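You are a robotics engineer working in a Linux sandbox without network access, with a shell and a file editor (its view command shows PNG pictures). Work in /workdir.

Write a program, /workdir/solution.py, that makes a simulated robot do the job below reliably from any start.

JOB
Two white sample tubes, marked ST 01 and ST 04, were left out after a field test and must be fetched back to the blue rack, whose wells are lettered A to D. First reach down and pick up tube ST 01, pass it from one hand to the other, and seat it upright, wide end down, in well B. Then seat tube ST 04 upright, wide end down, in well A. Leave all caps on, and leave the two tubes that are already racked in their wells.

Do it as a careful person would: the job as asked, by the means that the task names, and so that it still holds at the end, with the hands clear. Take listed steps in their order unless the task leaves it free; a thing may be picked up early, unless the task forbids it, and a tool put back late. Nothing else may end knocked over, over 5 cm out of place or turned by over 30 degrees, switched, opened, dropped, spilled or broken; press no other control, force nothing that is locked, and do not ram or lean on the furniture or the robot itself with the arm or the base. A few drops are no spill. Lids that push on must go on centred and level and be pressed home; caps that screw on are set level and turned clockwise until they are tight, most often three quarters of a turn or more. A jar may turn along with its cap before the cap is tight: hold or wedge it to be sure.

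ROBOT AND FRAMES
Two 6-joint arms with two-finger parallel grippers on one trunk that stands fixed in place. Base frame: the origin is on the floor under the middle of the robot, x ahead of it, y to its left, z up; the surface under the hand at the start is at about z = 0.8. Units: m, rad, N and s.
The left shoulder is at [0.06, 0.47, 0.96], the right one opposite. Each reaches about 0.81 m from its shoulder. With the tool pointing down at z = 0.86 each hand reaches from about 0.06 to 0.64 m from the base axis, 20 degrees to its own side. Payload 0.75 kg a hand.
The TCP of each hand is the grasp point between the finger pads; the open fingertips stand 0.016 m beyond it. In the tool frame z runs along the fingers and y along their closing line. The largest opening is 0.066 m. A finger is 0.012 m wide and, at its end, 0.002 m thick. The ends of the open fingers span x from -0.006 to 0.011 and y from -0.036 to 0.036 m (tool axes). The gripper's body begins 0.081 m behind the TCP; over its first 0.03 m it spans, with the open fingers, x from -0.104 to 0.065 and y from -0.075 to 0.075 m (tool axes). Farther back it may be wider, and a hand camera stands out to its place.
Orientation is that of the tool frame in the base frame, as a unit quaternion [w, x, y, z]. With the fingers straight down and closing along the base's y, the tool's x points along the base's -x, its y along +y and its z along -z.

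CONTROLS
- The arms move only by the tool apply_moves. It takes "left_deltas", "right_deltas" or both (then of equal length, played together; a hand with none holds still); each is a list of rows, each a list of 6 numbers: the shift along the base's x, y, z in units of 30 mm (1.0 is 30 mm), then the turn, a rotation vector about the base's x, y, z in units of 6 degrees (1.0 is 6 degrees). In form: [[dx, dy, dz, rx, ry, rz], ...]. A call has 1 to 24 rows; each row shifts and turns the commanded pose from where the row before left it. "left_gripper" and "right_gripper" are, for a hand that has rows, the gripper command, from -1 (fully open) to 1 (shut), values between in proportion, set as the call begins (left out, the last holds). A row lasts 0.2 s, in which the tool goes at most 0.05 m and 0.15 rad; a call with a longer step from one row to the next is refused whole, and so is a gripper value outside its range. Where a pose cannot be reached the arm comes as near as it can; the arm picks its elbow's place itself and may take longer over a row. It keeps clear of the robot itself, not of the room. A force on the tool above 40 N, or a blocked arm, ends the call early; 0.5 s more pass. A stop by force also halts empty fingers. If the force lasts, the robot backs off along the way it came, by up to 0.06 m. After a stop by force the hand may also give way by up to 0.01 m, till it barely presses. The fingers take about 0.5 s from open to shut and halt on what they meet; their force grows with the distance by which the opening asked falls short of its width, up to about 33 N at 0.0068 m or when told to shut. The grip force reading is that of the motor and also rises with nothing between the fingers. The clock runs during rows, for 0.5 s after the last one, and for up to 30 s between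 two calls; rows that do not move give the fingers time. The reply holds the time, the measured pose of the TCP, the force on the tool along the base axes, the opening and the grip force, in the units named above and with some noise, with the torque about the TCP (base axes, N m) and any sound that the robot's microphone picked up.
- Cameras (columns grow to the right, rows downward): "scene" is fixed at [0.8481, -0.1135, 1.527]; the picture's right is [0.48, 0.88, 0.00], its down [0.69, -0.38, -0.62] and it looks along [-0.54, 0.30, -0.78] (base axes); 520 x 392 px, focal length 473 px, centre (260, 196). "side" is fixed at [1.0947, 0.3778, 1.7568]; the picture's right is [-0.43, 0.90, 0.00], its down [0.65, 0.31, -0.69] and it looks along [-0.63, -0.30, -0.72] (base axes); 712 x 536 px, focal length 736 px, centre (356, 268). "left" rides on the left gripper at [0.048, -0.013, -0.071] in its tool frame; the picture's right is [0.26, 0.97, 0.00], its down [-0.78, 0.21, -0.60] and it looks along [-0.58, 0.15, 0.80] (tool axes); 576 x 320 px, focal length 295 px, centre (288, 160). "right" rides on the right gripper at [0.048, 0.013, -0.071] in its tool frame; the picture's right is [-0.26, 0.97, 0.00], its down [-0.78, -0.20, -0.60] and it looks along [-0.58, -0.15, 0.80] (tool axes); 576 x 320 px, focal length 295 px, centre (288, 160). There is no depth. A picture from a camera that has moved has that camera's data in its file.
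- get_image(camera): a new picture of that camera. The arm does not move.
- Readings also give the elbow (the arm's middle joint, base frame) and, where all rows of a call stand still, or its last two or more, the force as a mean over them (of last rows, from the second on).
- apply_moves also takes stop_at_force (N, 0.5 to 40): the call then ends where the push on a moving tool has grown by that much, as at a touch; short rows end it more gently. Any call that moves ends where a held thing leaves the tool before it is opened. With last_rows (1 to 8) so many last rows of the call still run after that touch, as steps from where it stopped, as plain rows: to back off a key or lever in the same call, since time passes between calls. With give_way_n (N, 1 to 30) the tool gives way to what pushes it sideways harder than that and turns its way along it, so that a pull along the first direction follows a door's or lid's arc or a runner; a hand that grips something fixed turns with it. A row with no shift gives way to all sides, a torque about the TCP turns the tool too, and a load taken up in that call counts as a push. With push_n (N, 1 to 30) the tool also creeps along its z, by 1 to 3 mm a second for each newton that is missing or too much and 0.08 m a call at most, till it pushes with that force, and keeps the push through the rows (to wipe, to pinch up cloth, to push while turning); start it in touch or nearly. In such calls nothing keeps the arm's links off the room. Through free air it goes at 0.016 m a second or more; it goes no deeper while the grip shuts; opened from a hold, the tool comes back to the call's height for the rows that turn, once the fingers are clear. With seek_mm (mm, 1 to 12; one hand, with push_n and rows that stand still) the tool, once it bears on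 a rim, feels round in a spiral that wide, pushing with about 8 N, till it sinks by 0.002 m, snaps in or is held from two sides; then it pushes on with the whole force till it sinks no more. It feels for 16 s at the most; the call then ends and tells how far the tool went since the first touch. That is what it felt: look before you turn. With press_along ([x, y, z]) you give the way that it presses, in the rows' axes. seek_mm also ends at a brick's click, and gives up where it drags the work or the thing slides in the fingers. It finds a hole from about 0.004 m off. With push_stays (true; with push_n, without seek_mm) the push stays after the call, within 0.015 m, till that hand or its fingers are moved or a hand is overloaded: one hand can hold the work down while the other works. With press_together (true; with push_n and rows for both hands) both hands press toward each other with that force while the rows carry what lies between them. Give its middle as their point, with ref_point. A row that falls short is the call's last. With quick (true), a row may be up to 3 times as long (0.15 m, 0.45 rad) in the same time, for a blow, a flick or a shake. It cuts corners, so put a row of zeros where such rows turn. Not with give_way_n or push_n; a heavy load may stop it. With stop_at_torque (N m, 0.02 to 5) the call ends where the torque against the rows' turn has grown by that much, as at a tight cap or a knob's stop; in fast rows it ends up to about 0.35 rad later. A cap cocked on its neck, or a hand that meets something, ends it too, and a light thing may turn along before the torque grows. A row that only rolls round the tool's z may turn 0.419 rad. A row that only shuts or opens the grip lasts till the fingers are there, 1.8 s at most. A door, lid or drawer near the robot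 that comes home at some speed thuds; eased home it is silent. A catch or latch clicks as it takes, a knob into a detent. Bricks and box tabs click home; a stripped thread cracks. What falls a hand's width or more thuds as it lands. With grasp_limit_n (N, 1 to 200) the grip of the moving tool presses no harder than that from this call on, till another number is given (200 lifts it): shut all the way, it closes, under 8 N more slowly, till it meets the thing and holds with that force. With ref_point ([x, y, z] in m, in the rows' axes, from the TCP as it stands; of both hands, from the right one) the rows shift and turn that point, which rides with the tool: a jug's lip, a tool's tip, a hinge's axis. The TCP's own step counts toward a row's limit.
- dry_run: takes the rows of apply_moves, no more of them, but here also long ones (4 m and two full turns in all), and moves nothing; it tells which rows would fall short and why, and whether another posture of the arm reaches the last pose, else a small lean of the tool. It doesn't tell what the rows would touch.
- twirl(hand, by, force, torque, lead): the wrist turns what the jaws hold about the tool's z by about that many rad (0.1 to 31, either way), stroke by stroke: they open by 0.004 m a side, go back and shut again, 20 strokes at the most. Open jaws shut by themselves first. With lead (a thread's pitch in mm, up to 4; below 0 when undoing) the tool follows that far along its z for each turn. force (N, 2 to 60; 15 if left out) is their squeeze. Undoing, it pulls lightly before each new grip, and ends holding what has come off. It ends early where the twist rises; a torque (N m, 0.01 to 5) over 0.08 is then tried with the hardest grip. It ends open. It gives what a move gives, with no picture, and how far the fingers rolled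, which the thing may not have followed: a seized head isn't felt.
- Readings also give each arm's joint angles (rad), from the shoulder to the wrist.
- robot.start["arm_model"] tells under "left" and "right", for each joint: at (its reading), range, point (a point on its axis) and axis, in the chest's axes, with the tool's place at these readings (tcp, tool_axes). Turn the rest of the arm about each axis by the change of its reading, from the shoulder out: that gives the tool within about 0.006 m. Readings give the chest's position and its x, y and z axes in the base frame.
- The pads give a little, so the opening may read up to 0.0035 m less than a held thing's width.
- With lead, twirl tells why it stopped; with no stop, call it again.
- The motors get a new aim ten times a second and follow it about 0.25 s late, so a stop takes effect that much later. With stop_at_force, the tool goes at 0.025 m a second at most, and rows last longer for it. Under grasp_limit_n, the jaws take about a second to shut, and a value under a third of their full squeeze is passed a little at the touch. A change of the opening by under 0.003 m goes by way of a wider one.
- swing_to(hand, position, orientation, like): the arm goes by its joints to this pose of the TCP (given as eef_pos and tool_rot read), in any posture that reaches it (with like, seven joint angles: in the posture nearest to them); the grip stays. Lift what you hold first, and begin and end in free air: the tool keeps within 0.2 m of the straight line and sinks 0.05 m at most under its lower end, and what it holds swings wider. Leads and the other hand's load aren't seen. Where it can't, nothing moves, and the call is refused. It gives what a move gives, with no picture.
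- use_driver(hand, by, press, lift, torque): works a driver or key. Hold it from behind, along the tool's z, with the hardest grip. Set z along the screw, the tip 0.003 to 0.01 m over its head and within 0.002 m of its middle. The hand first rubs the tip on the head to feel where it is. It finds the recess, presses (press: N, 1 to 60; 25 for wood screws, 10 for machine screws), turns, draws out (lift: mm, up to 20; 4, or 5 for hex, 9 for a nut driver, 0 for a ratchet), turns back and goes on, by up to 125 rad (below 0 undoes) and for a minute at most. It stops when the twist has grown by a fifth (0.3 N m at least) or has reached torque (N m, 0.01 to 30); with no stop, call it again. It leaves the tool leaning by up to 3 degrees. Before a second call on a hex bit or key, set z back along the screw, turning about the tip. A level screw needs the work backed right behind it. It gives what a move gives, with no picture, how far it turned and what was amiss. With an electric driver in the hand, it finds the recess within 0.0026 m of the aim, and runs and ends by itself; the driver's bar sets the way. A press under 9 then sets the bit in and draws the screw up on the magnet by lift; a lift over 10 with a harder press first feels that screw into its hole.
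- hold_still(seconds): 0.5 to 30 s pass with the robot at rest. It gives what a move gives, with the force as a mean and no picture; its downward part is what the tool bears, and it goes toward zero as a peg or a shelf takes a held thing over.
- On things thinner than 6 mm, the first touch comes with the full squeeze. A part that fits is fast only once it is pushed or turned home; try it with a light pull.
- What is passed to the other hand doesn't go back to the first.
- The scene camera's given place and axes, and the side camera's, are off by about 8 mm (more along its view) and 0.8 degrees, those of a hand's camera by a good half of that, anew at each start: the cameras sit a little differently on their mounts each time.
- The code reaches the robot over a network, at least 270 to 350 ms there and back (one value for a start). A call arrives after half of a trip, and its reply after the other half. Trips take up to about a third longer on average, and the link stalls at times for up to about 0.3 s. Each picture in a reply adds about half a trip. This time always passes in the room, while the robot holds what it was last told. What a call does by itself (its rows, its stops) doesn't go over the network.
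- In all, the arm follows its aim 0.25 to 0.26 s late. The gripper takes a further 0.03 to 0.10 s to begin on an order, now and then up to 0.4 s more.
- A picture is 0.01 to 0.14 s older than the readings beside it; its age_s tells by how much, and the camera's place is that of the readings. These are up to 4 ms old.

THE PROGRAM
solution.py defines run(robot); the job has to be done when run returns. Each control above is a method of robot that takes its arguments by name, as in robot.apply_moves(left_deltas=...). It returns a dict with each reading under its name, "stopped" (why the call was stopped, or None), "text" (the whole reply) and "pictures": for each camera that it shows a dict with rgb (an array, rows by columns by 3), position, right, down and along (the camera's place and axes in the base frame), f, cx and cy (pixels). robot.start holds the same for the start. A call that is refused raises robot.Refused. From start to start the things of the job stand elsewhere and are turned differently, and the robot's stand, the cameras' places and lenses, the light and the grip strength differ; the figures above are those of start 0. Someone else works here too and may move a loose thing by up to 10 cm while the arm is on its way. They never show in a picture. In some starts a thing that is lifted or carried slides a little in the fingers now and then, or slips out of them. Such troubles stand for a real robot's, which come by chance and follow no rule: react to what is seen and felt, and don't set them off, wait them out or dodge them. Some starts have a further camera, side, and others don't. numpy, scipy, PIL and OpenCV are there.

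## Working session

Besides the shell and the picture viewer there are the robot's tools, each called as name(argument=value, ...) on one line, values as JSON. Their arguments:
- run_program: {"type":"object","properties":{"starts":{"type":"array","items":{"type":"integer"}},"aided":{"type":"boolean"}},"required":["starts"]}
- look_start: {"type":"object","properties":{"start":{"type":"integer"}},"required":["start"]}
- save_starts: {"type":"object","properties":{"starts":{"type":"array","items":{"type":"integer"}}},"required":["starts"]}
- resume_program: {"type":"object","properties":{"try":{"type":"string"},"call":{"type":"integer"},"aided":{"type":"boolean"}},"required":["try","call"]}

Start 0 reads:
t: 0.0
left_eef_pos: [0.372, 0.2868, 1.0402]
left_tool_rot: [-0.005, 0.001, 1.0, 0.004]
left_ft_force: [-0.4, 0.8, 0.3]
left_torque: [-0.02, -0.09, 0.02]
left_width: 0.0658
left_grip_force: 0.0
left_joint angles: [0.531, 0.017, 0.0, 1.616, 0.0, 1.52, 0.529]
left_elbow: [0.1164, 0.4369, 1.2586]
right_eef_pos: [0.3431, -0.0878, 1.0387]
right_tool_rot: [-0.004, -0.001, 1.0, -0.005]
right_ft_force: [0.4, -0.4, 0.8]
right_torque: [-0.05, 0.03, -0.02]
right_width: 0.0662
right_grip_force: 0.1
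right_joint angles: [0.932, 0.433, 0.0, 1.033, 0.002, 1.688, 0.93]
right_elbow: [0.1699, -0.3259, 1.2057]
chest position: [0.0001, 0.0001, 0.96]
chest axes: [[1.0, 0.0, 0.0], [0.0, 1.0, 0.0], [0.0, 0.0, 1.0]]
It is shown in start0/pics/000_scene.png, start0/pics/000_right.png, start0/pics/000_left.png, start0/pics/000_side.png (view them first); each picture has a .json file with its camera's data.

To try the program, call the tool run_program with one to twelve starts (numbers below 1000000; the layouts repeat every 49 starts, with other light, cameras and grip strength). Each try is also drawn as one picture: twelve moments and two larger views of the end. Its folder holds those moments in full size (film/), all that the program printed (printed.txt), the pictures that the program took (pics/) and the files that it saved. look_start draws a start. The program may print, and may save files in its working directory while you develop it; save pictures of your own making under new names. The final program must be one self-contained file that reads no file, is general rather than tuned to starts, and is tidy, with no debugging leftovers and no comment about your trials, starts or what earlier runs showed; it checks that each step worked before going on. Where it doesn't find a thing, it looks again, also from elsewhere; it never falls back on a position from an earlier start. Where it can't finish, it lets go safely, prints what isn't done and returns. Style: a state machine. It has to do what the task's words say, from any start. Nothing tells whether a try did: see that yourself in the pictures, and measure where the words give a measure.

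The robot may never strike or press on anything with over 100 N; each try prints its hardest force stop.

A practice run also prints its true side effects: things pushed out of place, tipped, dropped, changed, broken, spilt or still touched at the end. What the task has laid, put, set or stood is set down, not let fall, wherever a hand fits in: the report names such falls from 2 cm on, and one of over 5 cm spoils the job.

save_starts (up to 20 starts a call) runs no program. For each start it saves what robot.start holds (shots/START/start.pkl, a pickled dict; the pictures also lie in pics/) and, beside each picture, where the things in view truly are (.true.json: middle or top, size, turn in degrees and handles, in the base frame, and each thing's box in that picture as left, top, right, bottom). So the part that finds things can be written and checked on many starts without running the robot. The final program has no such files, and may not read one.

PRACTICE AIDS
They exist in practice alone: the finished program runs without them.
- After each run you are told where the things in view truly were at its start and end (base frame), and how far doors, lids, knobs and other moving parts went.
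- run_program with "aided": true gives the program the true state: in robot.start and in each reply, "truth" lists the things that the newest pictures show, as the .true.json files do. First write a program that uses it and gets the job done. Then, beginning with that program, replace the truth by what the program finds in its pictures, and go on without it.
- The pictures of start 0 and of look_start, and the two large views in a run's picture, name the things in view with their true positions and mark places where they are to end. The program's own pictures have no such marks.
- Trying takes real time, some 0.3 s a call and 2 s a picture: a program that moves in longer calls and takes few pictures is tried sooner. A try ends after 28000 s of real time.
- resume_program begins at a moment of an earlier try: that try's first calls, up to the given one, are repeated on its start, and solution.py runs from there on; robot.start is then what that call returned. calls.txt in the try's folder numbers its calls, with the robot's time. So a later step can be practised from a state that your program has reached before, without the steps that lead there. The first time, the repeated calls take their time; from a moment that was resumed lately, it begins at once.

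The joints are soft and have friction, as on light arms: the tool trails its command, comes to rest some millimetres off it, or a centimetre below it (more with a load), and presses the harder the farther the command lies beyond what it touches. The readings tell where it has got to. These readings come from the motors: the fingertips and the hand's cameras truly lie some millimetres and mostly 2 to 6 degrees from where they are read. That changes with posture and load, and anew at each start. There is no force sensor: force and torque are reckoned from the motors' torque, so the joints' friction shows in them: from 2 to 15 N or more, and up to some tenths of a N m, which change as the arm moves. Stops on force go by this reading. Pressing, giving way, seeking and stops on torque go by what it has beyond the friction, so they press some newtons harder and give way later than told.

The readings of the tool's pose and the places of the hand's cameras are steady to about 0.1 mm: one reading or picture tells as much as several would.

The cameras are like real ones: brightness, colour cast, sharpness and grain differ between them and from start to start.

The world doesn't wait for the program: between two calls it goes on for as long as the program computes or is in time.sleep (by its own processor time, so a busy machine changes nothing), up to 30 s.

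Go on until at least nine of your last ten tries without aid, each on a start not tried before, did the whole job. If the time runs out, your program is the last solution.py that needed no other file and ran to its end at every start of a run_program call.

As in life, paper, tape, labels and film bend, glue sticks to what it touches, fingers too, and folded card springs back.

```bash
cd /workdir; ls -laR . | head -50; nproc; free -g; python3 -V; python3 -c "import numpy, scipy, cv2, PIL; print(numpy.__version__, scipy.__version__, cv2.__version__, PIL.__version__)"; pip list 2>/dev/null | head -80
```

```text
.:
total 16
drwxr-xr-x  4 agent agent 4096 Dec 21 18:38 .
drwxr-xr-x 22 root  root  4096 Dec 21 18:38 ..
drwxr-xr-x  2 agent agent 4096 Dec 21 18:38 pics
drwxr-xr-x  3 agent agent 4096 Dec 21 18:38 start0

./pics:
total 8
drwxr-xr-x 2 agent agent 4096 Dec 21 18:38 .
drwxr-xr-x 4 agent agent 4096 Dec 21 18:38 ..

./start0:
total 12
drwxr-xr-x 3 agent agent 4096 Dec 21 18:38 .
drwxr-xr-x 4 agent agent 4096 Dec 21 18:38 ..
drwxr-xr-x 2 agent agent 4096 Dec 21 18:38 pics

./start0/pics:
total 1588
drwxr-xr-x 2 agent agent   4096 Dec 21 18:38 .
drwxr-xr-x 3 agent agent   4096 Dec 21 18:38 ..
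-rw-r--r-- 1 agent agent    195 Jan  1  1970 000_left.json
-rw-r--r-- 1 agent agent 322592 Jan  1  1970 000_left.png
-rw-r--r-- 1 agent agent    199 Jan  1  1970 000_right.json
-rw-r--r-- 1 agent agent 254914 Jan  1  1970 000_right.png
-rw-r--r-- 1 agent agent    196 Jan  1  1970 000_scene.json
-rw-r--r-- 1 agent agent 373318 Jan  1  1970 000_scene.png
-rw-r--r-- 1 agent agent    195 Jan  1  1970 000_side.json
-rw-r--r-- 1 agent agent 639629 Jan  1  1970 000_side.png
2
               total        used        free      shared  buff/cache   available
Mem:               3           0           3           0           0           3
Swap:              0           0           0
Python 3.13.15
2.3.5 1.16.1 4.12.0 12.3.0
```

View /workdir/start0/pics/000_scene.png

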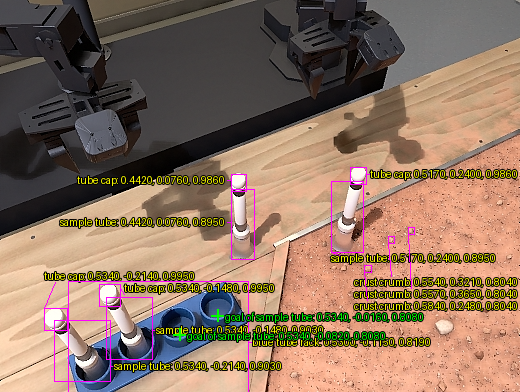

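View /workdir/start0/pics/000_side.png

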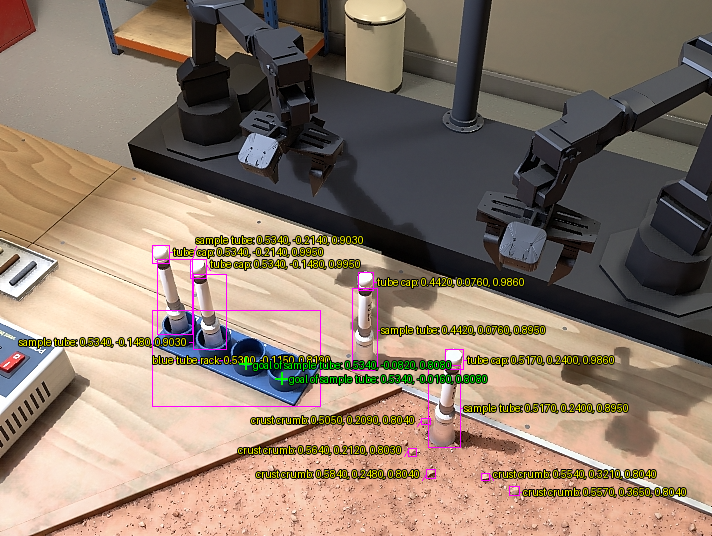

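View /workdir/start0/pics/000_left.png

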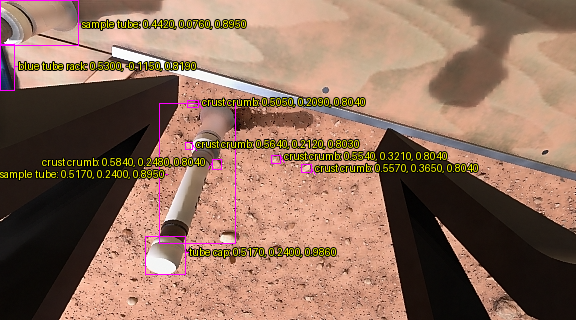

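View /workdir/start0/pics/000_right.png

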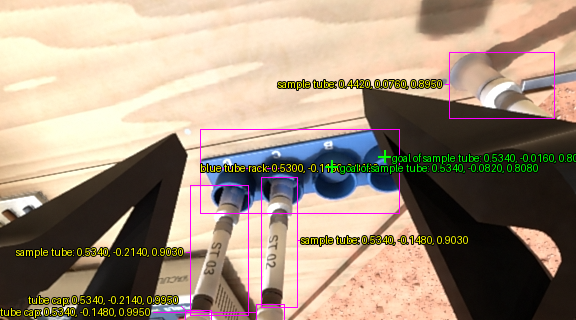

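save_starts(starts=[0,1,2,3,4,5,6,7,8,9,10,11,12,13,14,15,16,17,18,19])

```text
shots/0: start.pkl, pics/000_scene.true.json, pics/000_right.true.json, pics/000_left.true.json, pics/000_side.true.json
shots/1: start.pkl, pics/000_scene.true.json, pics/000_right.true.json, pics/000_left.true.json, pics/000_side.true.json
shots/2: start.pkl, pics/000_scene.true.json, pics/000_right.true.json, pics/000_left.true.json, pics/000_side.true.json
shots/3: start.pkl, pics/000_scene.true.json, pics/000_right.true.json, pics/000_left.true.json, pics/000_side.true.json
shots/4: start.pkl, pics/000_scene.true.json, pics/000_right.true.json, pics/000_left.true.json, pics/000_side.true.json
shots/5: start.pkl, pics/000_scene.true.json, pics/000_right.true.json, pics/000_left.true.json, pics/000_side.true.json
shots/6: start.pkl, pics/000_scene.true.json, pics/000_right.true.json, pics/000_left.true.json, pics/000_side.true.json
shots/7: start.pkl, pics/000_scene.true.json, pics/000_right.true.json, pics/000_left.true.json, pics/000_side.true.json
shots/8: start.pkl, pics/000_scene.true.json, pics/000_right.true.json, pics/000_left.true.json, pics/000_side.true.json
shots/9: start.pkl, pics/000_scene.true.json, pics/000_right.true.json, pics/000_left.true.json, pics/000_side.true.json
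shots/10: start.pkl, pics/000_scene.true.json, pics/000_right.true.json, pics/000_left.true.json, pics/000_side.true.json
shots/11: start.pkl, pics/000_scene.true.json, pics/000_right.true.json, pics/000_left.true.json, pics/000_side.true.json
shots/12: start.pkl, pics/000_scene.true.json, pics/000_right.true.json, pics/000_left.true.json, pics/000_side.true.json
shots/13: start.pkl, pics/000_scene.true.json, pics/000_right.true.json, pics/000_left.true.json, pics/000_side.true.json
shots/14: start.pkl, pics/000_scene.true.json, pics/000_right.true.json, pics/000_left.true.json, pics/000_side.true.json
shots/15: start.pkl, pics/000_scene.true.json, pics/000_right.true.json, pics/000_left.true.json, pics/000_side.true.json
shots/16: start.pkl, pics/000_scene.true.json, pics/000_right.true.json, pics/000_left.true.json, pics/000_side.true.json
shots/17: start.pkl, pics/000_scene.true.json, pics/000_right.true.json, pics/000_left.true.json, pics/000_side.true.json
shots/18: start.pkl, pics/000_scene.true.json, pics/000_right.true.json, pics/000_left.true.json, pics/000_side.true.json
shots/19: start.pkl, pics/000_scene.true.json, pics/000_right.true.json, pics/000_left.true.json, pics/000_side.true.json
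```

```bash
cd /workdir; cat start0/pics/*.json; ls -R shots | head -40; ls pics | head
```

```text
{"position": [0.326, 0.2735, 1.1125], "right": [-0.2553, 0.9668, 0.009], "down": [0.7821, 0.201, 0.5899], "along": [0.5684, 0.1576, -0.8075], "f": 294.6, "cx": 288.0, "cy": 160.0, "age_s": 0.116}{"position": [0.296, -0.0733, 1.1098], "right": [0.2529, 0.9675, -0.0118], "down": [0.7814, -0.197, 0.5921], "along": [0.5705, -0.1589, -0.8058], "f": 294.6, "cx": 288.0, "cy": 160.0, "age_s": 0.112}{"position": [0.8481, -0.1135, 1.527], "right": [0.4841, 0.875, 0.0], "down": [0.6864, -0.3798, -0.6201], "along": [-0.5426, 0.3002, -0.7845], "f": 473.2, "cx": 260.0, "cy": 196.0, "age_s": 0.094}{"position": [1.0947, 0.3778, 1.7568], "right": [-0.4285, 0.9035, 0.0], "down": [0.6496, 0.3081, -0.695], "along": [-0.628, -0.2979, -0.719], "f": 736.3, "cx": 356.0, "cy": 268.0, "age_s": 0.096}shots:
0
1
10
11
12
13
14
15
16
17
18
19
2
3
4
5
6
7
8
9

shots/0:
pics
start.pkl

shots/0/pics:
000_left.json
000_left.png
000_left.true.json
000_right.json
000_right.png
000_right.true.json
000_scene.json
000_scene.png
000_scene.true.json
000_side.json
000_side.png
000_side.true.json
```

save_starts(starts=[20,21,22,23,24,25,26,27,28,29,30,31,32,33,34,35,36,37,38,39])

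```text
shots/20: start.pkl, pics/000_scene.true.json, pics/000_right.true.json, pics/000_left.true.json, pics/000_side.true.json
shots/21: start.pkl, pics/000_scene.true.json, pics/000_right.true.json, pics/000_left.true.json, pics/000_side.true.json
shots/22: start.pkl, pics/000_scene.true.json, pics/000_right.true.json, pics/000_left.true.json, pics/000_side.true.json
shots/23: start.pkl, pics/000_scene.true.json, pics/000_right.true.json, pics/000_left.true.json, pics/000_side.true.json
shots/24: start.pkl, pics/000_scene.true.json, pics/000_right.true.json, pics/000_left.true.json, pics/000_side.true.json
shots/25: start.pkl, pics/000_scene.true.json, pics/000_right.true.json, pics/000_left.true.json, pics/000_side.true.json
shots/26: start.pkl, pics/000_scene.true.json, pics/000_right.true.json, pics/000_left.true.json, pics/000_side.true.json
shots/27: start.pkl, pics/000_scene.true.json, pics/000_right.true.json, pics/000_left.true.json, pics/000_side.true.json
shots/28: start.pkl, pics/000_scene.true.json, pics/000_right.true.json, pics/000_left.true.json, pics/000_side.true.json
shots/29: start.pkl, pics/000_scene.true.json, pics/000_right.true.json, pics/000_left.true.json, pics/000_side.true.json
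shots/30: start.pkl, pics/000_scene.true.json, pics/000_right.true.json, pics/000_left.true.json, pics/000_side.true.json
shots/31: start.pkl, pics/000_scene.true.json, pics/000_right.true.json, pics/000_left.true.json, pics/000_side.true.json
shots/32: start.pkl, pics/000_scene.true.json, pics/000_right.true.json, pics/000_left.true.json, pics/000_side.true.json
shots/33: start.pkl, pics/000_scene.true.json, pics/000_right.true.json, pics/000_left.true.json, pics/000_side.true.json
shots/34: start.pkl, pics/000_scene.true.json, pics/000_right.true.json, pics/000_left.true.json, pics/000_side.true.json
shots/35: start.pkl, pics/000_scene.true.json, pics/000_right.true.json, pics/000_left.true.json, pics/000_side.true.json
shots/36: start.pkl, pics/000_scene.true.json, pics/000_right.true.json, pics/000_left.true.json, pics/000_side.true.json
shots/37: start.pkl, pics/000_scene.true.json, pics/000_right.true.json, pics/000_left.true.json, pics/000_side.true.json
shots/38: start.pkl, pics/000_scene.true.json, pics/000_right.true.json, pics/000_left.true.json, pics/000_side.true.json
shots/39: start.pkl, pics/000_scene.true.json, pics/000_right.true.json, pics/000_left.true.json, pics/000_side.true.json
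```

```bash
cd /workdir; cat shots/0/pics/000_side.true.json; echo; python3 -c "
import pickle
d=pickle.load(open('shots/0/start.pkl','rb'))
for k,v in d.items():
    if k=='pictures':
        for c,p in v.items(): print(c,{a:(b if a!='rgb' else b.shape) for a,b in p.items()})
    else: print(k,':',v)
"
```

```text
{"time_s": 0.0, "things": [{"name": "sample tube", "centre": [0.517, 0.24, 0.895], "size": [0.041, 0.041, 0.19], "yaw": 175.0, "tilt": 0, "foot_top_z": [0.8, 0.99], "box": [428, 365, 460, 447]}, {"name": "rack well B", "top": [0.534, -0.082, 0.808], "size": [0.047, 0.047], "yaw": -90.0}, {"name": "sample tube", "centre": [0.442, 0.076, 0.895], "size": [0.041, 0.041, 0.19], "yaw": 172.0, "tilt": 0, "foot_top_z": [0.8, 0.99], "box": [352, 288, 377, 370]}, {"name": "rack well A", "top": [0.534, -0.016, 0.808], "size": [0.047, 0.047], "yaw": -90.0}, {"name": "tube cap", "centre": [0.517, 0.24, 0.986], "size": [0.022, 0.022, 0.017], "yaw": 175.0, "tilt": 0, "foot_top_z": [0.978, 0.995], "box": [445, 349, 463, 369]}, {"name": "tube cap", "centre": [0.442, 0.076, 0.986], "size": [0.022, 0.022, 0.017], "yaw": 172.0, "tilt": 0, "foot_top_z": [0.978, 0.995], "box": [358, 272, 373, 290]}, {"name": "tube cap", "centre": [0.534, -0.148, 0.995], "size": [0.022, 0.022, 0.017], "yaw": -80.0, "tilt": 0, "foot_top_z": [0.986, 1.003], "box": [190, 259, 206, 278]}, {"name": "tube cap", "centre": [0.534, -0.214, 0.995], "size": [0.022, 0.022, 0.017], "yaw": -105.0, "tilt": 0, "foot_top_z": [0.986, 1.003], "box": [152, 245, 169, 263]}, {"name": "sample tube", "centre": [0.534, -0.148, 0.903], "size": [0.041, 0.041, 0.19], "yaw": -80.0, "tilt": 0, "foot_top_z": [0.808, 0.998], "box": [193, 274, 226, 349]}, {"name": "sample tube", "centre": [0.534, -0.214, 0.903], "size": [0.041, 0.041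, 0.19], "yaw": -105.0, "tilt": 0, "foot_top_z": [0.808, 0.998], "box": [157, 259, 192, 334]}, {"name": "crust crumb", "centre": [0.505, 0.209, 0.804], "size": [0.013, 0.009, 0.007], "yaw": -71.0, "tilt": 0, "foot_top_z": [0.8, 0.807], "box": [421, 418, 430, 424]}, {"name": "blue tube rack", "centre": [0.53, -0.115, 0.819], "size": [0.27, 0.084, 0.038], "yaw": -90.0, "tilt": 0, "foot_top_z": [0.8, 0.838], "box": [152, 310, 320, 406]}, {"name": "crust crumb", "centre": [0.554, 0.321, 0.804], "size": [0.013, 0.011, 0.007], "yaw": 0.0, "tilt": 0, "foot_top_z": [0.8, 0.807], "box": [481, 473, 489, 480]}, {"name": "crust crumb", "centre": [0.557, 0.365, 0.804], "size": [0.015, 0.01, 0.008], "yaw": -38.0, "tilt": 0, "foot_top_z": [0.8, 0.808], "box": [509, 486, 519, 495]}, {"name": "crust crumb", "centre": [0.564, 0.212, 0.803], "size": [0.013, 0.009, 0.007], "yaw": 82.0, "tilt": 0, "foot_top_z": [0.8, 0.807], "box": [408, 448, 416, 456]}, {"name": "crust crumb", "centre": [0.584, 0.248, 0.804], "size": [0.013, 0.012, 0.008], "yaw": 28.0, "tilt": 0, "foot_top_z": [0.8, 0.808], "box": [426, 469, 435, 478]}]}
stopped : None
text : t: 0.0
left_eef_pos: [0.372, 0.2868, 1.0402]
left_tool_rot: [-0.005, 0.001, 1.0, 0.004]
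left_ft_force: [-0.4, 0.8, 0.3]
left_torque: [-0.02, -0.09, 0.02]
left_width: 0.0658
left_grip_force: 0.0
left_joint angles: [0.531, 0.017, 0.0, 1.616, 0.0, 1.52, 0.529]
left_elbow: [0.1164, 0.4369, 1.2586]
right_eef_pos: [0.3431, -0.0878, 1.0387]
right_tool_rot: [-0.004, -0.001, 1.0, -0.005]
right_ft_force: [0.4, -0.4, 0.8]
right_torque: [-0.05, 0.03, -0.02]
right_width: 0.0662
right_grip_force: 0.1
right_joint angles: [0.932, 0.433, 0.0, 1.033, 0.002, 1.688, 0.93]
right_elbow: [0.1699, -0.3259, 1.2057]
chest position: [0.0001, 0.0001, 0.96]
chest axes: [[1.0, 0.0, 0.0], [0.0, 1.0, 0.0], [0.0, 0.0, 1.0]]
t : 0.0
left_eef_pos : [0.372, 0.2868, 1.0402]
left_tool_rot : [-0.005, 0.001, 1.0, 0.004]
left_ft_force : [-0.4, 0.8, 0.3]
left_torque : [-0.02, -0.09, 0.02]
left_width : 0.0658
left_grip_force : 0.0
left_joint angles : [0.531, 0.017, 0.0, 1.616, 0.0, 1.52, 0.529]
left_elbow : [0.1164, 0.4369, 1.2586]
right_eef_pos : [0.3431, -0.0878, 1.0387]
right_tool_rot : [-0.004, -0.001, 1.0, -0.005]
right_ft_force : [0.4, -0.4, 0.8]
right_torque : [-0.05, 0.03, -0.02]
right_width : 0.0662
right_grip_force : 0.1
right_joint angles : [0.932, 0.433, 0.0, 1.033, 0.002, 1.688, 0.93]
right_elbow : [0.1699, -0.3259, 1.2057]
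chest position : [0.0001, 0.0001, 0.96]
chest axes : [[1.0, 0.0, 0.0], [0.0, 1.0, 0.0], [0.0, 0.0, 1.0]]
scene {'position': array([ 0.8481, -0.1135,  1.527 ]), 'right': array([0.4841, 0.875 , 0.    ]), 'down': array([ 0.6864, -0.3798, -0.6201]), 'along': array([-0.5426,  0.3002, -0.7845]), 'f': 473.2, 'cx': 260.0, 'cy': 196.0, 'age_s': 0.094, 'rgb': (392, 520, 3)}
right {'position': array([ 0.296 , -0.0733,  1.1098]), 'right': array([ 0.2529,  0.9675, -0.0118]), 'down': array([ 0.7814, -0.197 ,  0.5921]), 'along': array([ 0.5705, -0.1589, -0.8058]), 'f': 294.6, 'cx': 288.0, 'cy': 160.0, 'age_s': 0.112, 'rgb': (320, 576, 3)}
left {'position': array([0.326 , 0.2735, 1.1125]), 'right': array([-0.2553,  0.9668,  0.009 ]), 'down': array([0.7821, 0.201 , 0.5899]), 'along': array([ 0.5684,  0.1576, -0.8075]), 'f': 294.6, 'cx': 288.0, 'cy': 160.0, 'age_s': 0.116, 'rgb': (320, 576, 3)}
side {'position': array([1.0947, 0.3778, 1.7568]), 'right': array([-0.4285,  0.9035,  0.    ]), 'down': array([ 0.6496,  0.3081, -0.695 ]), 'along': array([-0.628 , -0.2979, -0.719 ]), 'f': 736.3, 'cx': 356.0, 'cy': 268.0, 'age_s': 0.096, 'rgb': (536, 712, 3)}
arm_model : {'left': {'at': [0.53058, 0.01798, 0.0, 1.616, 0.00017, 1.52001, 0.52866], 'range': [[-3.05433, 3.05433], [-1.81514, 1.22173], [0.0, 0.0], [0.03491, 3.10669], [-3.05433, 3.05433], [-1.8326, 2.19911], [-3.05433, 3.05433]], 'point': [[0.06, 0.47, -0.048], [0.06, 0.47, 0.0], [0.06, 0.47, 0.0], [0.116, 0.4371, 0.2989], [0.2882, 0.3361, 0.2862], [0.3743, 0.2856, 0.2799], [0.3731, 0.2863, 0.1752]], 'axis': [[0.0, 0.0, -1.0], [0.506, 0.8625, 0.0], [0.0, 0.0, 0.0], [0.506, 0.8625, 0.0], [-0.8608, 0.505, 0.0632], [0.506, 0.8625, -0.0002], [0.0109, -0.0062, 0.9999]], 'slides': [False, False, False, False, False, False, False], 'tcp': [0.3721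, 0.2869, 0.0802], 'tool_axes': [[-0.9999, 0.0011, 0.0101], [0.0011, 1.0, 0.0062], [-0.0101, 0.0062, -0.9999]]}, 'right': {'at': [0.9327, 0.43319, 0.0, 1.03411, 0.00105, 1.68791, 0.92956], 'range': [[-3.05433, 3.05433], [-1.81514, 1.22173], [0.0, 0.0], [0.03491, 3.10669], [-3.05433, 3.05433], [-1.8326, 2.19911], [-3.05433, 3.05433]], 'point': [[0.06, -0.47, -0.0481], [0.06, -0.47, 0.0], [0.06, -0.47, 0.0], [0.1672, -0.3254, 0.2473], [0.2857, -0.1656, 0.2679], [0.3449, -0.0857, 0.2783], [0.344, -0.0868, 0.1735]], 'axis': [[0.0, 0.0, 1.0], [-0.8033, 0.5956, 0.0], [0.0, 0.0, 0.0], [-0.8033, 0.5956, 0.0], [0.5924, 0.799, 0.1033], [-0.8033, 0.5955, 0.0011], [-0.009, -0.0103, -0.9999]], 'slides': [False, False, False, False, False, False, False], 'tcp': [0.3432, -0.0878, 0.0785], 'tool_axes': [[-1.0, -0.0025, 0.0082], [-0.0026, 0.9999, -0.0103], [-0.0082, -0.0103, -0.9999]]}}
```

save_starts(starts=[40,41,42,43,44,45,46,47,48,49,50,51,52,53,54,55,56,57,58,59])

```text
shots/40: start.pkl, pics/000_scene.true.json, pics/000_right.true.json, pics/000_left.true.json, pics/000_side.true.json
shots/41: start.pkl, pics/000_scene.true.json, pics/000_right.true.json, pics/000_left.true.json, pics/000_side.true.json
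shots/42: start.pkl, pics/000_scene.true.json, pics/000_right.true.json, pics/000_left.true.json, pics/000_side.true.json
shots/43: start.pkl, pics/000_scene.true.json, pics/000_right.true.json, pics/000_left.true.json, pics/000_side.true.json
shots/44: start.pkl, pics/000_scene.true.json, pics/000_right.true.json, pics/000_left.true.json, pics/000_side.true.json
shots/45: start.pkl, pics/000_scene.true.json, pics/000_right.true.json, pics/000_left.true.json, pics/000_side.true.json
shots/46: start.pkl, pics/000_scene.true.json, pics/000_right.true.json, pics/000_left.true.json, pics/000_side.true.json
shots/47: start.pkl, pics/000_scene.true.json, pics/000_right.true.json, pics/000_left.true.json, pics/000_side.true.json
shots/48: start.pkl, pics/000_scene.true.json, pics/000_right.true.json, pics/000_left.true.json, pics/000_side.true.json
shots/49: start.pkl, pics/000_scene.true.json, pics/000_right.true.json, pics/000_left.true.json, pics/000_side.true.json
shots/50: start.pkl, pics/000_scene.true.json, pics/000_right.true.json, pics/000_left.true.json, pics/000_side.true.json
shots/51: start.pkl, pics/000_scene.true.json, pics/000_right.true.json, pics/000_left.true.json, pics/000_side.true.json
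shots/52: start.pkl, pics/000_scene.true.json, pics/000_right.true.json, pics/000_left.true.json, pics/000_side.true.json
shots/53: start.pkl, pics/000_scene.true.json, pics/000_right.true.json, pics/000_left.true.json, pics/000_side.true.json
shots/54: start.pkl, pics/000_scene.true.json, pics/000_right.true.json, pics/000_left.true.json, pics/000_side.true.json
shots/55: start.pkl, pics/000_scene.true.json, pics/000_right.true.json, pics/000_left.true.json, pics/000_side.true.json
shots/56: start.pkl, pics/000_scene.true.json, pics/000_right.true.json, pics/000_left.true.json, pics/000_side.true.json
shots/57: start.pkl, pics/000_scene.true.json, pics/000_right.true.json, pics/000_left.true.json, pics/000_side.true.json
shots/58: start.pkl, pics/000_scene.true.json, pics/000_right.true.json, pics/000_left.true.json, pics/000_side.true.json
shots/59: start.pkl, pics/000_scene.true.json, pics/000_right.true.json, pics/000_left.true.json, pics/000_side.true.json
```

```bash
cd /workdir; mkdir -p dev; cat > dev/summ.py <<'E'
import pickle, json, glob, os, sys
for s in range(60):
    if not os.path.exists(f'shots/{s}/start.pkl'): continue
    d=pickle.load(open(f'shots/{s}/start.pkl','rb'))
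    cams=list(d['pictures'])
    T={}
    for f in glob.glob(f'shots/{s}/pics/*.true.json'):
        for t in json.load(open(f))['things']:
            k=(t['name'],tuple(t.get('centre',t.get('top'))))
            T[k]=t
    print('==',s,cams,d['left_eef_pos'],d['right_eef_pos'],d['chest position'], d['pictures']['scene']['position'],d['pictures']['scene']['f'])
    for k,t in sorted(T.items()):
        if 'crumb' in k[0] or 'cap' in k[0]: continue
        print('   ',k,t['yaw'],t.get('tilt'),t['size'])
E
python3 dev/summ.py | head -230
```

```text
== 0 ['scene', 'right', 'left', 'side'] [0.372, 0.2868, 1.0402] [0.3431, -0.0878, 1.0387] [0.0001, 0.0001, 0.96] [ 0.8481 -0.1135  1.527 ] 473.2
    ('blue tube rack', (0.53, -0.115, 0.819)) -90.0 0 [0.27, 0.084, 0.038]
    ('rack well A', (0.534, -0.016, 0.808)) -90.0 None [0.047, 0.047]
    ('rack well B', (0.534, -0.082, 0.808)) -90.0 None [0.047, 0.047]
    ('sample tube', (0.442, 0.076, 0.895)) 172.0 0 [0.041, 0.041, 0.19]
    ('sample tube', (0.517, 0.24, 0.895)) 175.0 0 [0.041, 0.041, 0.19]
    ('sample tube', (0.534, -0.214, 0.903)) -105.0 0 [0.041, 0.041, 0.19]
    ('sample tube', (0.534, -0.148, 0.903)) -80.0 0 [0.041, 0.041, 0.19]
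== 1 ['scene', 'right', 'left', 'side'] [0.291, 0.2024, 1.1044] [0.3373, -0.1075, 1.0012] [0.0, -0.0003, 0.9599] [ 0.791  -0.2129  1.5211] 456.0
    ('blue tube rack', (0.53, -0.115, 0.819)) -90.0 0 [0.27, 0.084, 0.038]
    ('rack well A', (0.534, -0.016, 0.808)) -90.0 None [0.047, 0.047]
    ('rack well B', (0.534, -0.082, 0.808)) -90.0 None [0.047, 0.047]
    ('sample tube', (0.355, 0.085, 0.895)) 123.0 0 [0.041, 0.041, 0.19]
    ('sample tube', (0.534, -0.214, 0.903)) -105.0 0 [0.041, 0.041, 0.19]
    ('sample tube', (0.534, -0.148, 0.903)) -80.0 0 [0.041, 0.041, 0.19]
    ('sample tube', (0.577, 0.164, 0.895)) 166.0 0 [0.041, 0.041, 0.19]
== 2 ['scene', 'right', 'left', 'side'] [0.3138, 0.1643, 1.1009] [0.3444, -0.0825, 1.0399] [0.0, -0.0, 0.9599] [ 0.7246 -0.2158  1.5578] 483.5
    ('blue tube rack', (0.53, -0.115, 0.819)) -90.0 0 [0.27, 0.084, 0.038]
    ('rack well A', (0.534, -0.016, 0.808)) -90.0 None [0.047, 0.047]
    ('rack well B', (0.534, -0.082, 0.808)) -90.0 None [0.047, 0.047]
    ('sample tube', (0.466, 0.069, 0.895)) -77.0 1 [0.041, 0.041, 0.19]
    ('sample tube', (0.534, -0.214, 0.903)) -105.0 0 [0.041, 0.041, 0.19]
    ('sample tube', (0.534, -0.148, 0.903)) -80.0 0 [0.041, 0.041, 0.19]
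    ('sample tube', (0.539, 0.145, 0.895)) 32.0 0 [0.041, 0.041, 0.19]
== 3 ['scene', 'right', 'left', 'side'] [0.296, 0.7447, 0.9875] [0.3343, -0.116, 1.0007] [0.0001, -0.0002, 0.9599] [ 0.9683 -0.1324  1.5137] 486.5
    ('blue tube rack', (0.53, -0.115, 0.819)) -90.0 0 [0.27, 0.084, 0.038]
    ('gravel stone', (0.486, 0.866, 0.804)) 48.0 0 [0.014, 0.011, 0.009]
    ('gravel stone', (0.487, 0.776, 0.805)) 44.0 0 [0.02, 0.012, 0.009]
    ('gravel stone', (0.493, 0.839, 0.805)) -20.0 0 [0.016, 0.015, 0.009]
    ('gravel stone', (0.497, 0.79, 0.803)) -33.0 0 [0.011, 0.008, 0.007]
    ('pebble', (0.496, 0.813, 0.804)) -47.0 0 [0.022, 0.017, 0.009]
    ('pebble', (0.517, 0.793, 0.804)) -64.0 0 [0.027, 0.021, 0.009]
    ('rack well A', (0.534, -0.016, 0.808)) -90.0 None [0.047, 0.047]
    ('rack well B', (0.534, -0.082, 0.808)) -90.0 None [0.047, 0.047]
    ('sample tube', (0.316, 0.088, 0.895)) -82.0 0 [0.041, 0.041, 0.19]
    ('sample tube', (0.534, -0.214, 0.903)) -105.0 0 [0.041, 0.041, 0.19]
    ('sample tube', (0.534, -0.148, 0.903)) -80.0 0 [0.041, 0.041, 0.19]
    ('sample tube', (0.579, 0.148, 0.895)) 119.0 0 [0.041, 0.041, 0.19]
== 4 ['scene', 'right', 'left', 'side'] [0.3722, 0.3236, 1.0857] [0.2891, -0.025, 1.0485] [-0.0, -0.0001, 0.9601] [ 1.0194 -0.2545  1.8125] 538.5
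    ('blue tube rack', (0.53, -0.115, 0.819)) -90.0 0 [0.27, 0.084, 0.038]
    ('rack well A', (0.534, -0.016, 0.808)) -90.0 None [0.047, 0.047]
    ('rack well B', (0.534, -0.082, 0.808)) -90.0 None [0.047, 0.047]
    ('sample tube', (0.292, 0.188, 0.895)) 36.0 0 [0.041, 0.041, 0.19]
    ('sample tube', (0.524, 0.271, 0.895)) -168.0 0 [0.041, 0.041, 0.19]
    ('sample tube', (0.534, -0.214, 0.903)) -105.0 0 [0.041, 0.041, 0.19]
    ('sample tube', (0.534, -0.148, 0.903)) -80.0 0 [0.041, 0.041, 0.19]
== 5 ['scene', 'right', 'left', 'side'] [0.2656, 0.7659, 1.1044] [0.3485, -0.0607, 0.9994] [0.0, 0.0, 0.96] [ 1.0876 -0.5465  1.6757] 538.5
    ('blue tube rack', (0.58, -0.115, 0.819)) -90.0 0 [0.27, 0.084, 0.038]
    ('gravel stone', (0.536, 0.866, 0.804)) 48.0 0 [0.014, 0.011, 0.009]
    ('gravel stone', (0.537, 0.776, 0.805)) 44.0 0 [0.02, 0.012, 0.009]
    ('gravel stone', (0.543, 0.839, 0.805)) -20.0 0 [0.016, 0.015, 0.009]
    ('pebble', (0.546, 0.813, 0.804)) -47.0 0 [0.022, 0.017, 0.009]
    ('rack well A', (0.584, -0.016, 0.808)) -90.0 None [0.047, 0.047]
    ('rack well B', (0.584, -0.082, 0.808)) -90.0 None [0.047, 0.047]
    ('sample tube', (0.483, 0.167, 0.895)) -134.0 0 [0.041, 0.041, 0.19]
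    ('sample tube', (0.584, -0.214, 0.903)) -105.0 0 [0.041, 0.041, 0.19]
    ('sample tube', (0.584, -0.148, 0.903)) -80.0 0 [0.041, 0.041, 0.19]
    ('sample tube', (0.631, 0.284, 0.895)) 175.0 0 [0.041, 0.041, 0.19]
== 6 ['scene', 'right', 'left', 'side'] [0.3293, 0.2589, 1.1053] [0.3373, -0.1071, 1.029] [-0.0001, -0.0001, 0.96] [ 0.9396 -0.2793  1.3843] 460.5
    ('blue tube rack', (0.58, -0.115, 0.819)) -90.0 0 [0.27, 0.084, 0.038]
    ('rack well A', (0.584, -0.016, 0.808)) -90.0 None [0.047, 0.047]
    ('rack well B', (0.584, -0.082, 0.808)) -90.0 None [0.047, 0.047]
    ('sample tube', (0.421, 0.048, 0.895)) -29.0 0 [0.041, 0.041, 0.19]
    ('sample tube', (0.543, 0.276, 0.895)) -87.0 0 [0.041, 0.041, 0.19]
    ('sample tube', (0.584, -0.214, 0.903)) -105.0 0 [0.041, 0.041, 0.19]
    ('sample tube', (0.584, -0.148, 0.903)) -80.0 0 [0.041, 0.041, 0.19]
== 7 ['scene', 'right', 'left', 'side'] [0.2968, 0.1935, 1.1138] [0.3452, -0.0787, 1.0] [0.0, -0.0001, 0.96] [0.9751 0.0194 1.4549] 538.5
    ('blue tube rack', (0.53, -0.115, 0.819)) -90.0 0 [0.27, 0.084, 0.038]
    ('rack well A', (0.534, -0.016, 0.808)) -90.0 None [0.047, 0.047]
    ('rack well B', (0.534, -0.082, 0.808)) -90.0 None [0.047, 0.047]
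    ('sample tube', (0.449, 0.069, 0.895)) 141.0 0 [0.041, 0.041, 0.19]
    ('sample tube', (0.534, -0.214, 0.903)) -105.0 0 [0.041, 0.041, 0.19]
    ('sample tube', (0.534, -0.148, 0.903)) -80.0 0 [0.041, 0.041, 0.19]
    ('sample tube', (0.616, 0.197, 0.895)) -58.0 0 [0.041, 0.041, 0.19]
== 8 ['scene', 'right', 'left', 'side'] [0.3356, 0.2493, 1.0564] [0.2811, -0.0697, 1.0664] [0.0, 0.0001, 0.9601] [ 0.9792 -0.1554  1.4082] 519.7
    ('rack well A', (0.534, -0.016, 0.808)) -90.0 None [0.047, 0.047]
    ('rack well B', (0.534, -0.082, 0.808)) -90.0 None [0.047, 0.047]
    ('sample tube', (0.435, 0.148, 0.895)) 39.0 0 [0.041, 0.041, 0.19]
    ('sample tube', (0.534, -0.214, 0.903)) -105.0 0 [0.041, 0.041, 0.19]
    ('sample tube', (0.534, -0.148, 0.903)) -80.0 0 [0.041, 0.041, 0.19]
    ('sample tube', (0.635, 0.196, 0.895)) -86.0 0 [0.041, 0.041, 0.19]
== 9 ['scene', 'right', 'left', 'side'] [0.3019, 0.1863, 1.0807] [0.286, -0.05, 1.0709] [-0.0, 0.0002, 0.9602] [ 0.851  -0.2192  1.4629] 466.5
    ('blue tube rack', (0.53, -0.115, 0.819)) -90.0 0 [0.27, 0.084, 0.038]
    ('rack well A', (0.534, -0.016, 0.808)) -90.0 None [0.047, 0.047]
    ('rack well B', (0.534, -0.082, 0.808)) -90.0 None [0.047, 0.047]
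    ('sample tube', (0.397, 0.129, 0.895)) 73.0 0 [0.041, 0.041, 0.19]
    ('sample tube', (0.533, 0.168, 0.895)) -137.0 0 [0.041, 0.041, 0.19]
    ('sample tube', (0.534, -0.214, 0.903)) -105.0 0 [0.041, 0.041, 0.19]
    ('sample tube', (0.534, -0.148, 0.903)) -80.0 0 [0.041, 0.041, 0.19]
== 10 ['scene', 'right', 'left', 'side'] [0.3513, 0.2276, 1.0789] [0.2861, -0.0472, 1.0441] [0.0001, -0.0001, 0.9598] [ 0.7698 -0.4555  1.3879] 454.0
    ('blue tube rack', (0.53, -0.165, 0.819)) -90.0 0 [0.27, 0.084, 0.038]
    ('rack well A', (0.534, -0.066, 0.808)) -90.0 None [0.047, 0.047]
    ('rack well B', (0.534, -0.132, 0.808)) -90.0 None [0.047, 0.047]
    ('sample tube', (0.339, 0.079, 0.895)) -44.0 0 [0.041, 0.041, 0.19]
    ('sample tube', (0.497, 0.234, 0.895)) 90.0 0 [0.041, 0.041, 0.19]
    ('sample tube', (0.534, -0.198, 0.903)) -80.0 0 [0.041, 0.041, 0.19]
== 11 ['scene', 'right', 'left', 'side'] [0.3044, 0.1815, 1.0831] [0.2803, -0.0752, 1.0834] [-0.0, 0.0, 0.96] [ 0.6592 -0.4392  1.5125] 443.5
    ('blue tube rack', (0.53, -0.165, 0.819)) -90.0 0 [0.27, 0.084, 0.038]
    ('rack well A', (0.534, -0.066, 0.808)) -90.0 None [0.047, 0.047]
    ('rack well B', (0.534, -0.132, 0.808)) -90.0 None [0.047, 0.047]
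    ('sample tube', (0.29, 0.082, 0.895)) -61.0 0 [0.041, 0.041, 0.19]
    ('sample tube', (0.496, 0.265, 0.895)) -71.0 0 [0.041, 0.041, 0.19]
    ('sample tube', (0.534, -0.264, 0.903)) -105.0 0 [0.041, 0.041, 0.19]
    ('sample tube', (0.534, -0.198, 0.903)) -80.0 0 [0.041, 0.041, 0.19]
== 12 ['scene', 'right', 'left', 'side'] [0.2865, 0.7569, 1.0863] [0.3388, -0.1031, 1.0001] [-0.0001, -0.0, 0.9599] [ 0.9359 -0.2297  1.5074] 427.6
    ('blue tube rack', (0.53, -0.115, 0.819)) -90.0 0 [0.27, 0.084, 0.038]
    ('gravel stone', (0.486, 0.866, 0.804)) 48.0 0 [0.014, 0.011, 0.009]
    ('gravel stone', (0.487, 0.776, 0.805)) 44.0 0 [0.02, 0.012, 0.009]
    ('gravel stone', (0.493, 0.839, 0.805)) -20.0 0 [0.016, 0.015, 0.009]
    ('gravel stone', (0.497, 0.789, 0.803)) -33.0 0 [0.011, 0.008, 0.007]
    ('pebble', (0.496, 0.813, 0.804)) -47.0 0 [0.022, 0.017, 0.009]
    ('pebble', (0.517, 0.793, 0.804)) -64.0 0 [0.027, 0.021, 0.009]
    ('rack well A', (0.534, -0.016, 0.808)) -90.0 None [0.047, 0.047]
    ('rack well B', (0.534, -0.082, 0.808)) -90.0 None [0.047, 0.047]
    ('sample tube', (0.441, 0.118, 0.895)) 2.0 0 [0.041, 0.041, 0.19]
    ('sample tube', (0.534, -0.214, 0.903)) -105.0 0 [0.041, 0.041, 0.19]
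    ('sample tube', (0.534, -0.148, 0.903)) -80.0 0 [0.041, 0.041, 0.19]
    ('sample tube', (0.641, 0.208, 0.895)) 103.0 0 [0.041, 0.041, 0.19]
== 13 ['scene', 'right', 'left', 'side'] [0.3707, 0.1948, 1.0272] [0.2784, -0.0822, 1.068] [-0.0001, -0.0, 0.96] [ 0.7235 -0.4128  1.4345] 519.3
    ('blue tube rack', (0.53, -0.115, 0.819)) -90.0 0 [0.27, 0.084, 0.038]
    ('rack well A', (0.534, -0.016, 0.808)) -90.0 None [0.047, 0.047]
    ('rack well B', (0.534, -0.082, 0.808)) -90.0 None [0.047, 0.047]
    ('sample tube', (0.351, 0.021, 0.895)) 111.0 0 [0.041, 0.041, 0.19]
    ('sample tube', (0.534, -0.214, 0.903)) -105.0 0 [0.041, 0.041, 0.19]
    ('sample tube', (0.534, -0.148, 0.903)) -80.0 0 [0.041, 0.041, 0.19]
    ('sample tube', (0.569, 0.131, 0.895)) -21.0 0 [0.041, 0.041, 0.19]
== 14 ['scene', 'right', 'left', 'side'] [0.2973, 0.1935, 1.1299] [0.2787, -0.0783, 1.0639] [0.0001, 0.0, 0.9601] [ 0.9565 -0.2654  1.3452] 476.7
    ('blue tube rack', (0.53, -0.115, 0.819)) -90.0 0 [0.27, 0.084, 0.038]
    ('rack well A', (0.534, -0.016, 0.808)) -90.0 None [0.047, 0.047]
    ('rack well B', (0.534, -0.082, 0.808)) -90.0 None [0.047, 0.047]
    ('sample tube', (0.437, 0.048, 0.895)) 19.0 0 [0.041, 0.041, 0.19]
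    ('sample tube', (0.534, -0.214, 0.903)) -105.0 0 [0.041, 0.041, 0.19]
    ('sample tube', (0.534, -0.148, 0.903)) -80.0 0 [0.041, 0.041, 0.19]
    ('sample tube', (0.61, 0.195, 0.895)) -163.0 0 [0.041, 0.041, 0.19]
== 15 ['scene', 'right', 'left', 'side'] [0.3525, 0.225, 1.0611] [0.3434, -0.085, 0.9995] [-0.0, -0.0, 0.9601] [0.9692 0.4319 1.8157] 538.5
    ('blue tube rack', (0.53, -0.115, 0.819)) -90.0 0 [0.27, 0.084, 0.038]
    ('rack well A', (0.534, -0.016, 0.808)) -90.0 None [0.047, 0.047]
    ('rack well B', (0.534, -0.082, 0.808)) -90.0 None [0.047, 0.047]
    ('sample tube', (0.308, 0.057, 0.895)) 32.0 0 [0.041, 0.041, 0.19]
    ('sample tube', (0.534, -0.214, 0.903)) -105.0 0 [0.041, 0.041, 0.19]
    ('sample tube', (0.534, -0.148, 0.903)) -80.0 0 [0.041, 0.041, 0.19]
    ('sample tube', (0.579, 0.117, 0.895)) 127.0 0 [0.041, 0.041, 0.19]
== 16 ['scene', 'right', 'left', 'side'] [0.2977, 0.7434, 0.989] [0.3445, -0.0809, 1.0404] [0.0001, -0.0, 0.9601] [1.1152 0.4047 2.0234] 538.5
    ('gravel stone', (0.486, 0.866, 0.804)) 48.0 0 [0.014, 0.011, 0.009]
    ('gravel stone', (0.487, 0.776, 0.805)) 44.0 0 [0.02, 0.012, 0.009]
    ('gravel stone', (0.493, 0.839, 0.805)) -20.0 0 [0.016, 0.015, 0.009]
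    ('gravel stone', (0.497, 0.79, 0.803)) -33.0 0 [0.011, 0.008, 0.007]
    ('pebble', (0.496, 0.813, 0.804)) -47.0 0 [0.022, 0.017, 0.009]
    ('pebble', (0.517, 0.793, 0.804)) -64.0 0 [0.027, 0.021, 0.009]
    ('rack well A', (0.534, -0.016, 0.808)) -90.0 None [0.047, 0.047]
    ('rack well B', (0.534, -0.082, 0.808)) -90.0 None [0.047, 0.047]
    ('sample tube', (0.437, 0.029, 0.895)) 43.0 0 [0.041, 0.041, 0.19]
    ('sample tube', (0.534, -0.214, 0.903)) -105.0 0 [0.041, 0.041, 0.19]
    ('sample tube', (0.534, -0.148, 0.903)) -80.0 0 [0.041, 0.041, 0.19]
    ('sample tube', (0.542, 0.174, 0.895)) 143.0 0 [0.041, 0.041, 0.19]
== 17 ['scene', 'right', 'left', 'side'] [0.2906, 0.2026, 1.1222] [0.3349, -0.1155, 1.0005] [-0.0002, -0.0002, 0.9601] [0.9173 0.1965 1.4375] 538.5
    ('blue tube rack', (0.53, -0.115, 0.819)) -90.0 0 [0.27, 0.084, 0.038]
    ('rack well A', (0.534, -0.016, 0.808)) -90.0 None [0.047, 0.047]
    ('rack well B', (0.534, -0.082, 0.808)) -90.0 None [0.047, 0.047]
    ('sample tube', (0.366, 0.044, 0.895)) 166.0 0 [0.041, 0.041, 0.19]
    ('sample tube', (0.496, 0.174, 0.895)) 68.0 0 [0.041, 0.041, 0.19]
    ('sample tube', (0.534, -0.214, 0.903)) -105.0 0 [0.041, 0.041, 0.19]
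    ('sample tube', (0.534, -0.148, 0.903)) -80.0 0 [0.041, 0.041, 0.19]
== 18 ['scene', 'right', 'left', 'side'] [0.1887, 0.7059, 1.125] [0.3517, -0.0405, 0.9998] [-0.0, 0.0, 0.9599] [ 0.7424 -0.1467  1.7024] 364.7
    ('blue tube rack', (0.53, -0.065, 0.819)) -90.0 0 [0.27, 0.084, 0.038]
    ('rack well A', (0.534, 0.034, 0.808)) -90.0 None [0.047, 0.047]
    ('rack well B', (0.534, -0.032, 0.808)) -90.0 None [0.047, 0.047]
    ('sample tube', (0.402, 0.227, 0.895)) -57.0 0 [0.041, 0.041, 0.19]
    ('sample tube', (0.534, -0.164, 0.903)) -105.0 0 [0.041, 0.041, 0.19]
    ('sample tube', (0.534, -0.098, 0.903)) -80.0 0 [0.041, 0.041, 0.19]
    ('sample tube', (0.622, 0.342, 0.895)) -89.0 0 [0.041, 0.041, 0.19]
== 19 ['scene', 'right', 'left', 'side'] [0.3094, 0.1727, 1.1193] [0.3407, -0.0963, 1.0314] [-0.0, -0.0, 0.96] [ 1.2782 -0.5679  2.0196] 538.5
    ('blue tube rack', (0.53, -0.165, 0.819)) -90.0 0 [0.27, 0.084, 0.038]
    ('rack well A', (0.534, -0.066, 0.808)) -90.0 None [0.047, 0.047]
    ('rack well B', (0.534, -0.132, 0.808)) -90.0 None [0.047, 0.047]
    ('sample tube', (0.349, 0.107, 0.895)) 89.0 0 [0.041, 0.041, 0.19]
    ('sample tube', (0.51, 0.222, 0.895)) 123.0 0 [0.041, 0.041, 0.19]
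    ('sample tube', (0.534, -0.264, 0.903)) -105.0 0 [0.041, 0.041, 0.19]
    ('sample tube', (0.534, -0.198, 0.903)) -80.0 0 [0.041, 0.041, 0.19]
== 20 ['scene', 'right', 'left', 'side'] [0.2969, 0.747, 1.0654] [0.2823, -0.0654, 1.0642] [-0.0002, 0.0001, 0.9602] [ 1.089  -0.4133  1.7502] 538.5
    ('gravel stone', (0.486, 0.866, 0.804)) 48.0 0 [0.014, 0.011, 0.009]
    ('gravel stone', (0.487, 0.776, 0.805)) 44.0 0 [0.02, 0.012, 0.009]
    ('gravel stone', (0.493, 0.839, 0.805)) -20.0 0 [0.016, 0.015, 0.009]
    ('gravel stone', (0.497, 0.789, 0.803)) -33.0 0 [0.011, 0.008, 0.007]
    ('pebble', (0.496, 0.813, 0.804)) -47.0 0 [0.022, 0.017, 0.009]
    ('pebble', (0.517, 0.793, 0.804)) -64.0 0 [0.027, 0.021, 0.009]
    ('rack well A', (0.534, -0.016, 0.808)) -90.0 None [0.047, 0.047]
    ('rack well B', (0.534, -0.082, 0.808)) -90.0 None [0.047, 0.047]
    ('sample tube', (0.442, 0.07, 0.895)) 126.0 0 [0.041, 0.041, 0.19]
    ('sample tube', (0.534, -0.214, 0.903)) -105.0 0 [0.041, 0.041, 0.19]
    ('sample tube', (0.534, -0.148, 0.903)) -80.0 0 [0.041, 0.041, 0.19]
    ('sample tube', (0.541, 0.165, 0.895)) 103.0 0 [0.041, 0.041, 0.19]
== 21 ['scene', 'right', 'left', 'side'] [0.2674, 0.7717, 1.103] [0.3478, -0.0655, 0.9995] [-0.0, 0.0001, 0.9601] [ 0.751  -0.3075  1.4897] 371.1
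    ('blue tube rack', (0.53, -0.065, 0.819)) -90.0 0 [0.27, 0.084, 0.038]
    ('gravel stone', (0.487, 0.826, 0.805)) 44.0 0 [0.02, 0.012, 0.009]
    ('gravel stone', (0.493, 0.889, 0.805)) -20.0 0 [0.016, 0.015, 0.009]
    ('gravel stone', (0.497, 0.84, 0.803)) -33.0 0 [0.011, 0.008, 0.007]
    ('pebble', (0.496, 0.863, 0.804)) -47.0 0 [0.022, 0.017, 0.009]
    ('rack well A', (0.534, 0.034, 0.808)) -90.0 None [0.047, 0.047]
    ('rack well B', (0.534, -0.032, 0.808)) -90.0 None [0.047, 0.047]
    ('sample tube', (0.423, 0.138, 0.895)) 34.0 0 [0.041, 0.041, 0.19]
    ('sample tube', (0.534, -0.164, 0.903)) -105.0 0 [0.041, 0.041, 0.19]
    ('sample tube', (0.534, -0.098, 0.903)) -80.0 0 [0.041, 0.041, 0.19]
    ('sample tube', (0.572, 0.225, 0.895)) 4.0 0 [0.041, 0.041, 0.19]
== 22 ['scene', 'right', 'left', 'side'] [0.3654, 0.2027, 1.0346] [0.3387, -0.1017, 1.0293] [0.0001, -0.0001, 0.96] [ 1.0229 -0.4491  1.6863] 538.5
    ('blue tube rack', (0.53, -0.115, 0.819)) -90.0 0 [0.27, 0.084, 0.038]
    ('rack well A', (0.534, -0.016, 0.808)) -90.0 None [0.047, 0.047]
    ('rack well B', (0.534, -0.082, 0.808)) -90.0 None [0.047, 0.047]
    ('sample tube', (0.434, 0.119, 0.895)) 45.0 0 [0.041, 0.041, 0.19]
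    ('sample tube', (0.534, -0.214, 0.903)) -105.0 0 [0.041, 0.041, 0.19]
    ('sample tube', (0.534, -0.148, 0.903)) -80.0 0 [0.041, 0.041, 0.19]
    ('sample tube', (0.56, 0.172, 0.895)) 16.0 0 [0.041, 0.041, 0.19]
== 23 ['scene', 'right', 'left', 'side'] [0.367, 0.3545, 1.0425] [0.2895, 0.0016, 0.9993] [0.0, -0.0001, 0.9599] [0.9949 0.0939 1.3694] 508.0
    ('blue tube rack', (0.53, -0.065, 0.819)) -90.0 0 [0.27, 0.084, 0.038]
    ('rack well A', (0.534, 0.034, 0.808)) -90.0 None [0.047, 0.047]
    ('rack well B', (0.534, -0.032, 0.808)) -90.0 None [0.047, 0.047]
    ('sample tube', (0.321, 0.19, 0.895)) -76.0 0 [0.041, 0.041, 0.19]
    ('sample tube', (0.5, 0.312, 0.895)) -42.0 0 [0.041, 0.041, 0.19]
    ('sample tube', (0.534, -0.164, 0.903)) -105.0 0 [0.041, 0.041, 0.19]
    ('sample tube', (0.534, -0.098, 0.903)) -80.0 0 [0.041, 0.041, 0.19]
== 24 ['scene', 'right', 'left', 'side'] [0.3451, 0.2366, 1.0629] [0.287, -0.0416, 1.0499] [-0.0001, -0.0001, 0.96] [ 0.9227 -0.649   1.5424] 538.5
    ('blue tube rack', (0.53, -0.065, 0.819)) -90.0 0 [0.27, 0.084, 0.038]
    ('rack well A', (0.534, 0.034, 0.808)) -90.0 None [0.047, 0.047]
    ('rack well B', (0.534, -0.032, 0.808)) -90.0 None [0.047, 0.047]
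    ('sample tube', (0.335, 0.112, 0.895)) -67.0 0 [0.041, 0.041, 0.19]
    ('sample tube', (0.502, 0.311, 0.895)) 154.0 0 [0.041, 0.041, 0.19]
    ('sample tube', (0.534, -0.164, 0.903)) -105.0 0 [0.041, 0.041, 0.19]
    ('sample tube', (0.534, -0.098, 0.903)) -80.0 0 [0.041, 0.041, 0.19]
== 25 ['scene', 'right', 'left', 'side'] [0.2663, 0.771, 1.0702] [0.3486, -0.06, 1.0285] [-0.0, 0.0001, 0.96] [ 1.1306 -0.0816  1.4223] 484.7
    ('blue tube rack', (0.58, -0.115, 0.819)) -90.0 0 [0.27, 0.084, 0.038]Traceback (most recent call last):
  File "/workdir/dev/summ.py", line 14, in <module>
    print('   ',k,t['yaw'],t.get('tilt'),t['size'])
    ~~~~~^^^^^^^^^^^^^^^^^^^^^^^^^^^^^^^^^^^^^^^^^^
BrokenPipeError: [Errno 32] Broken pipe
```

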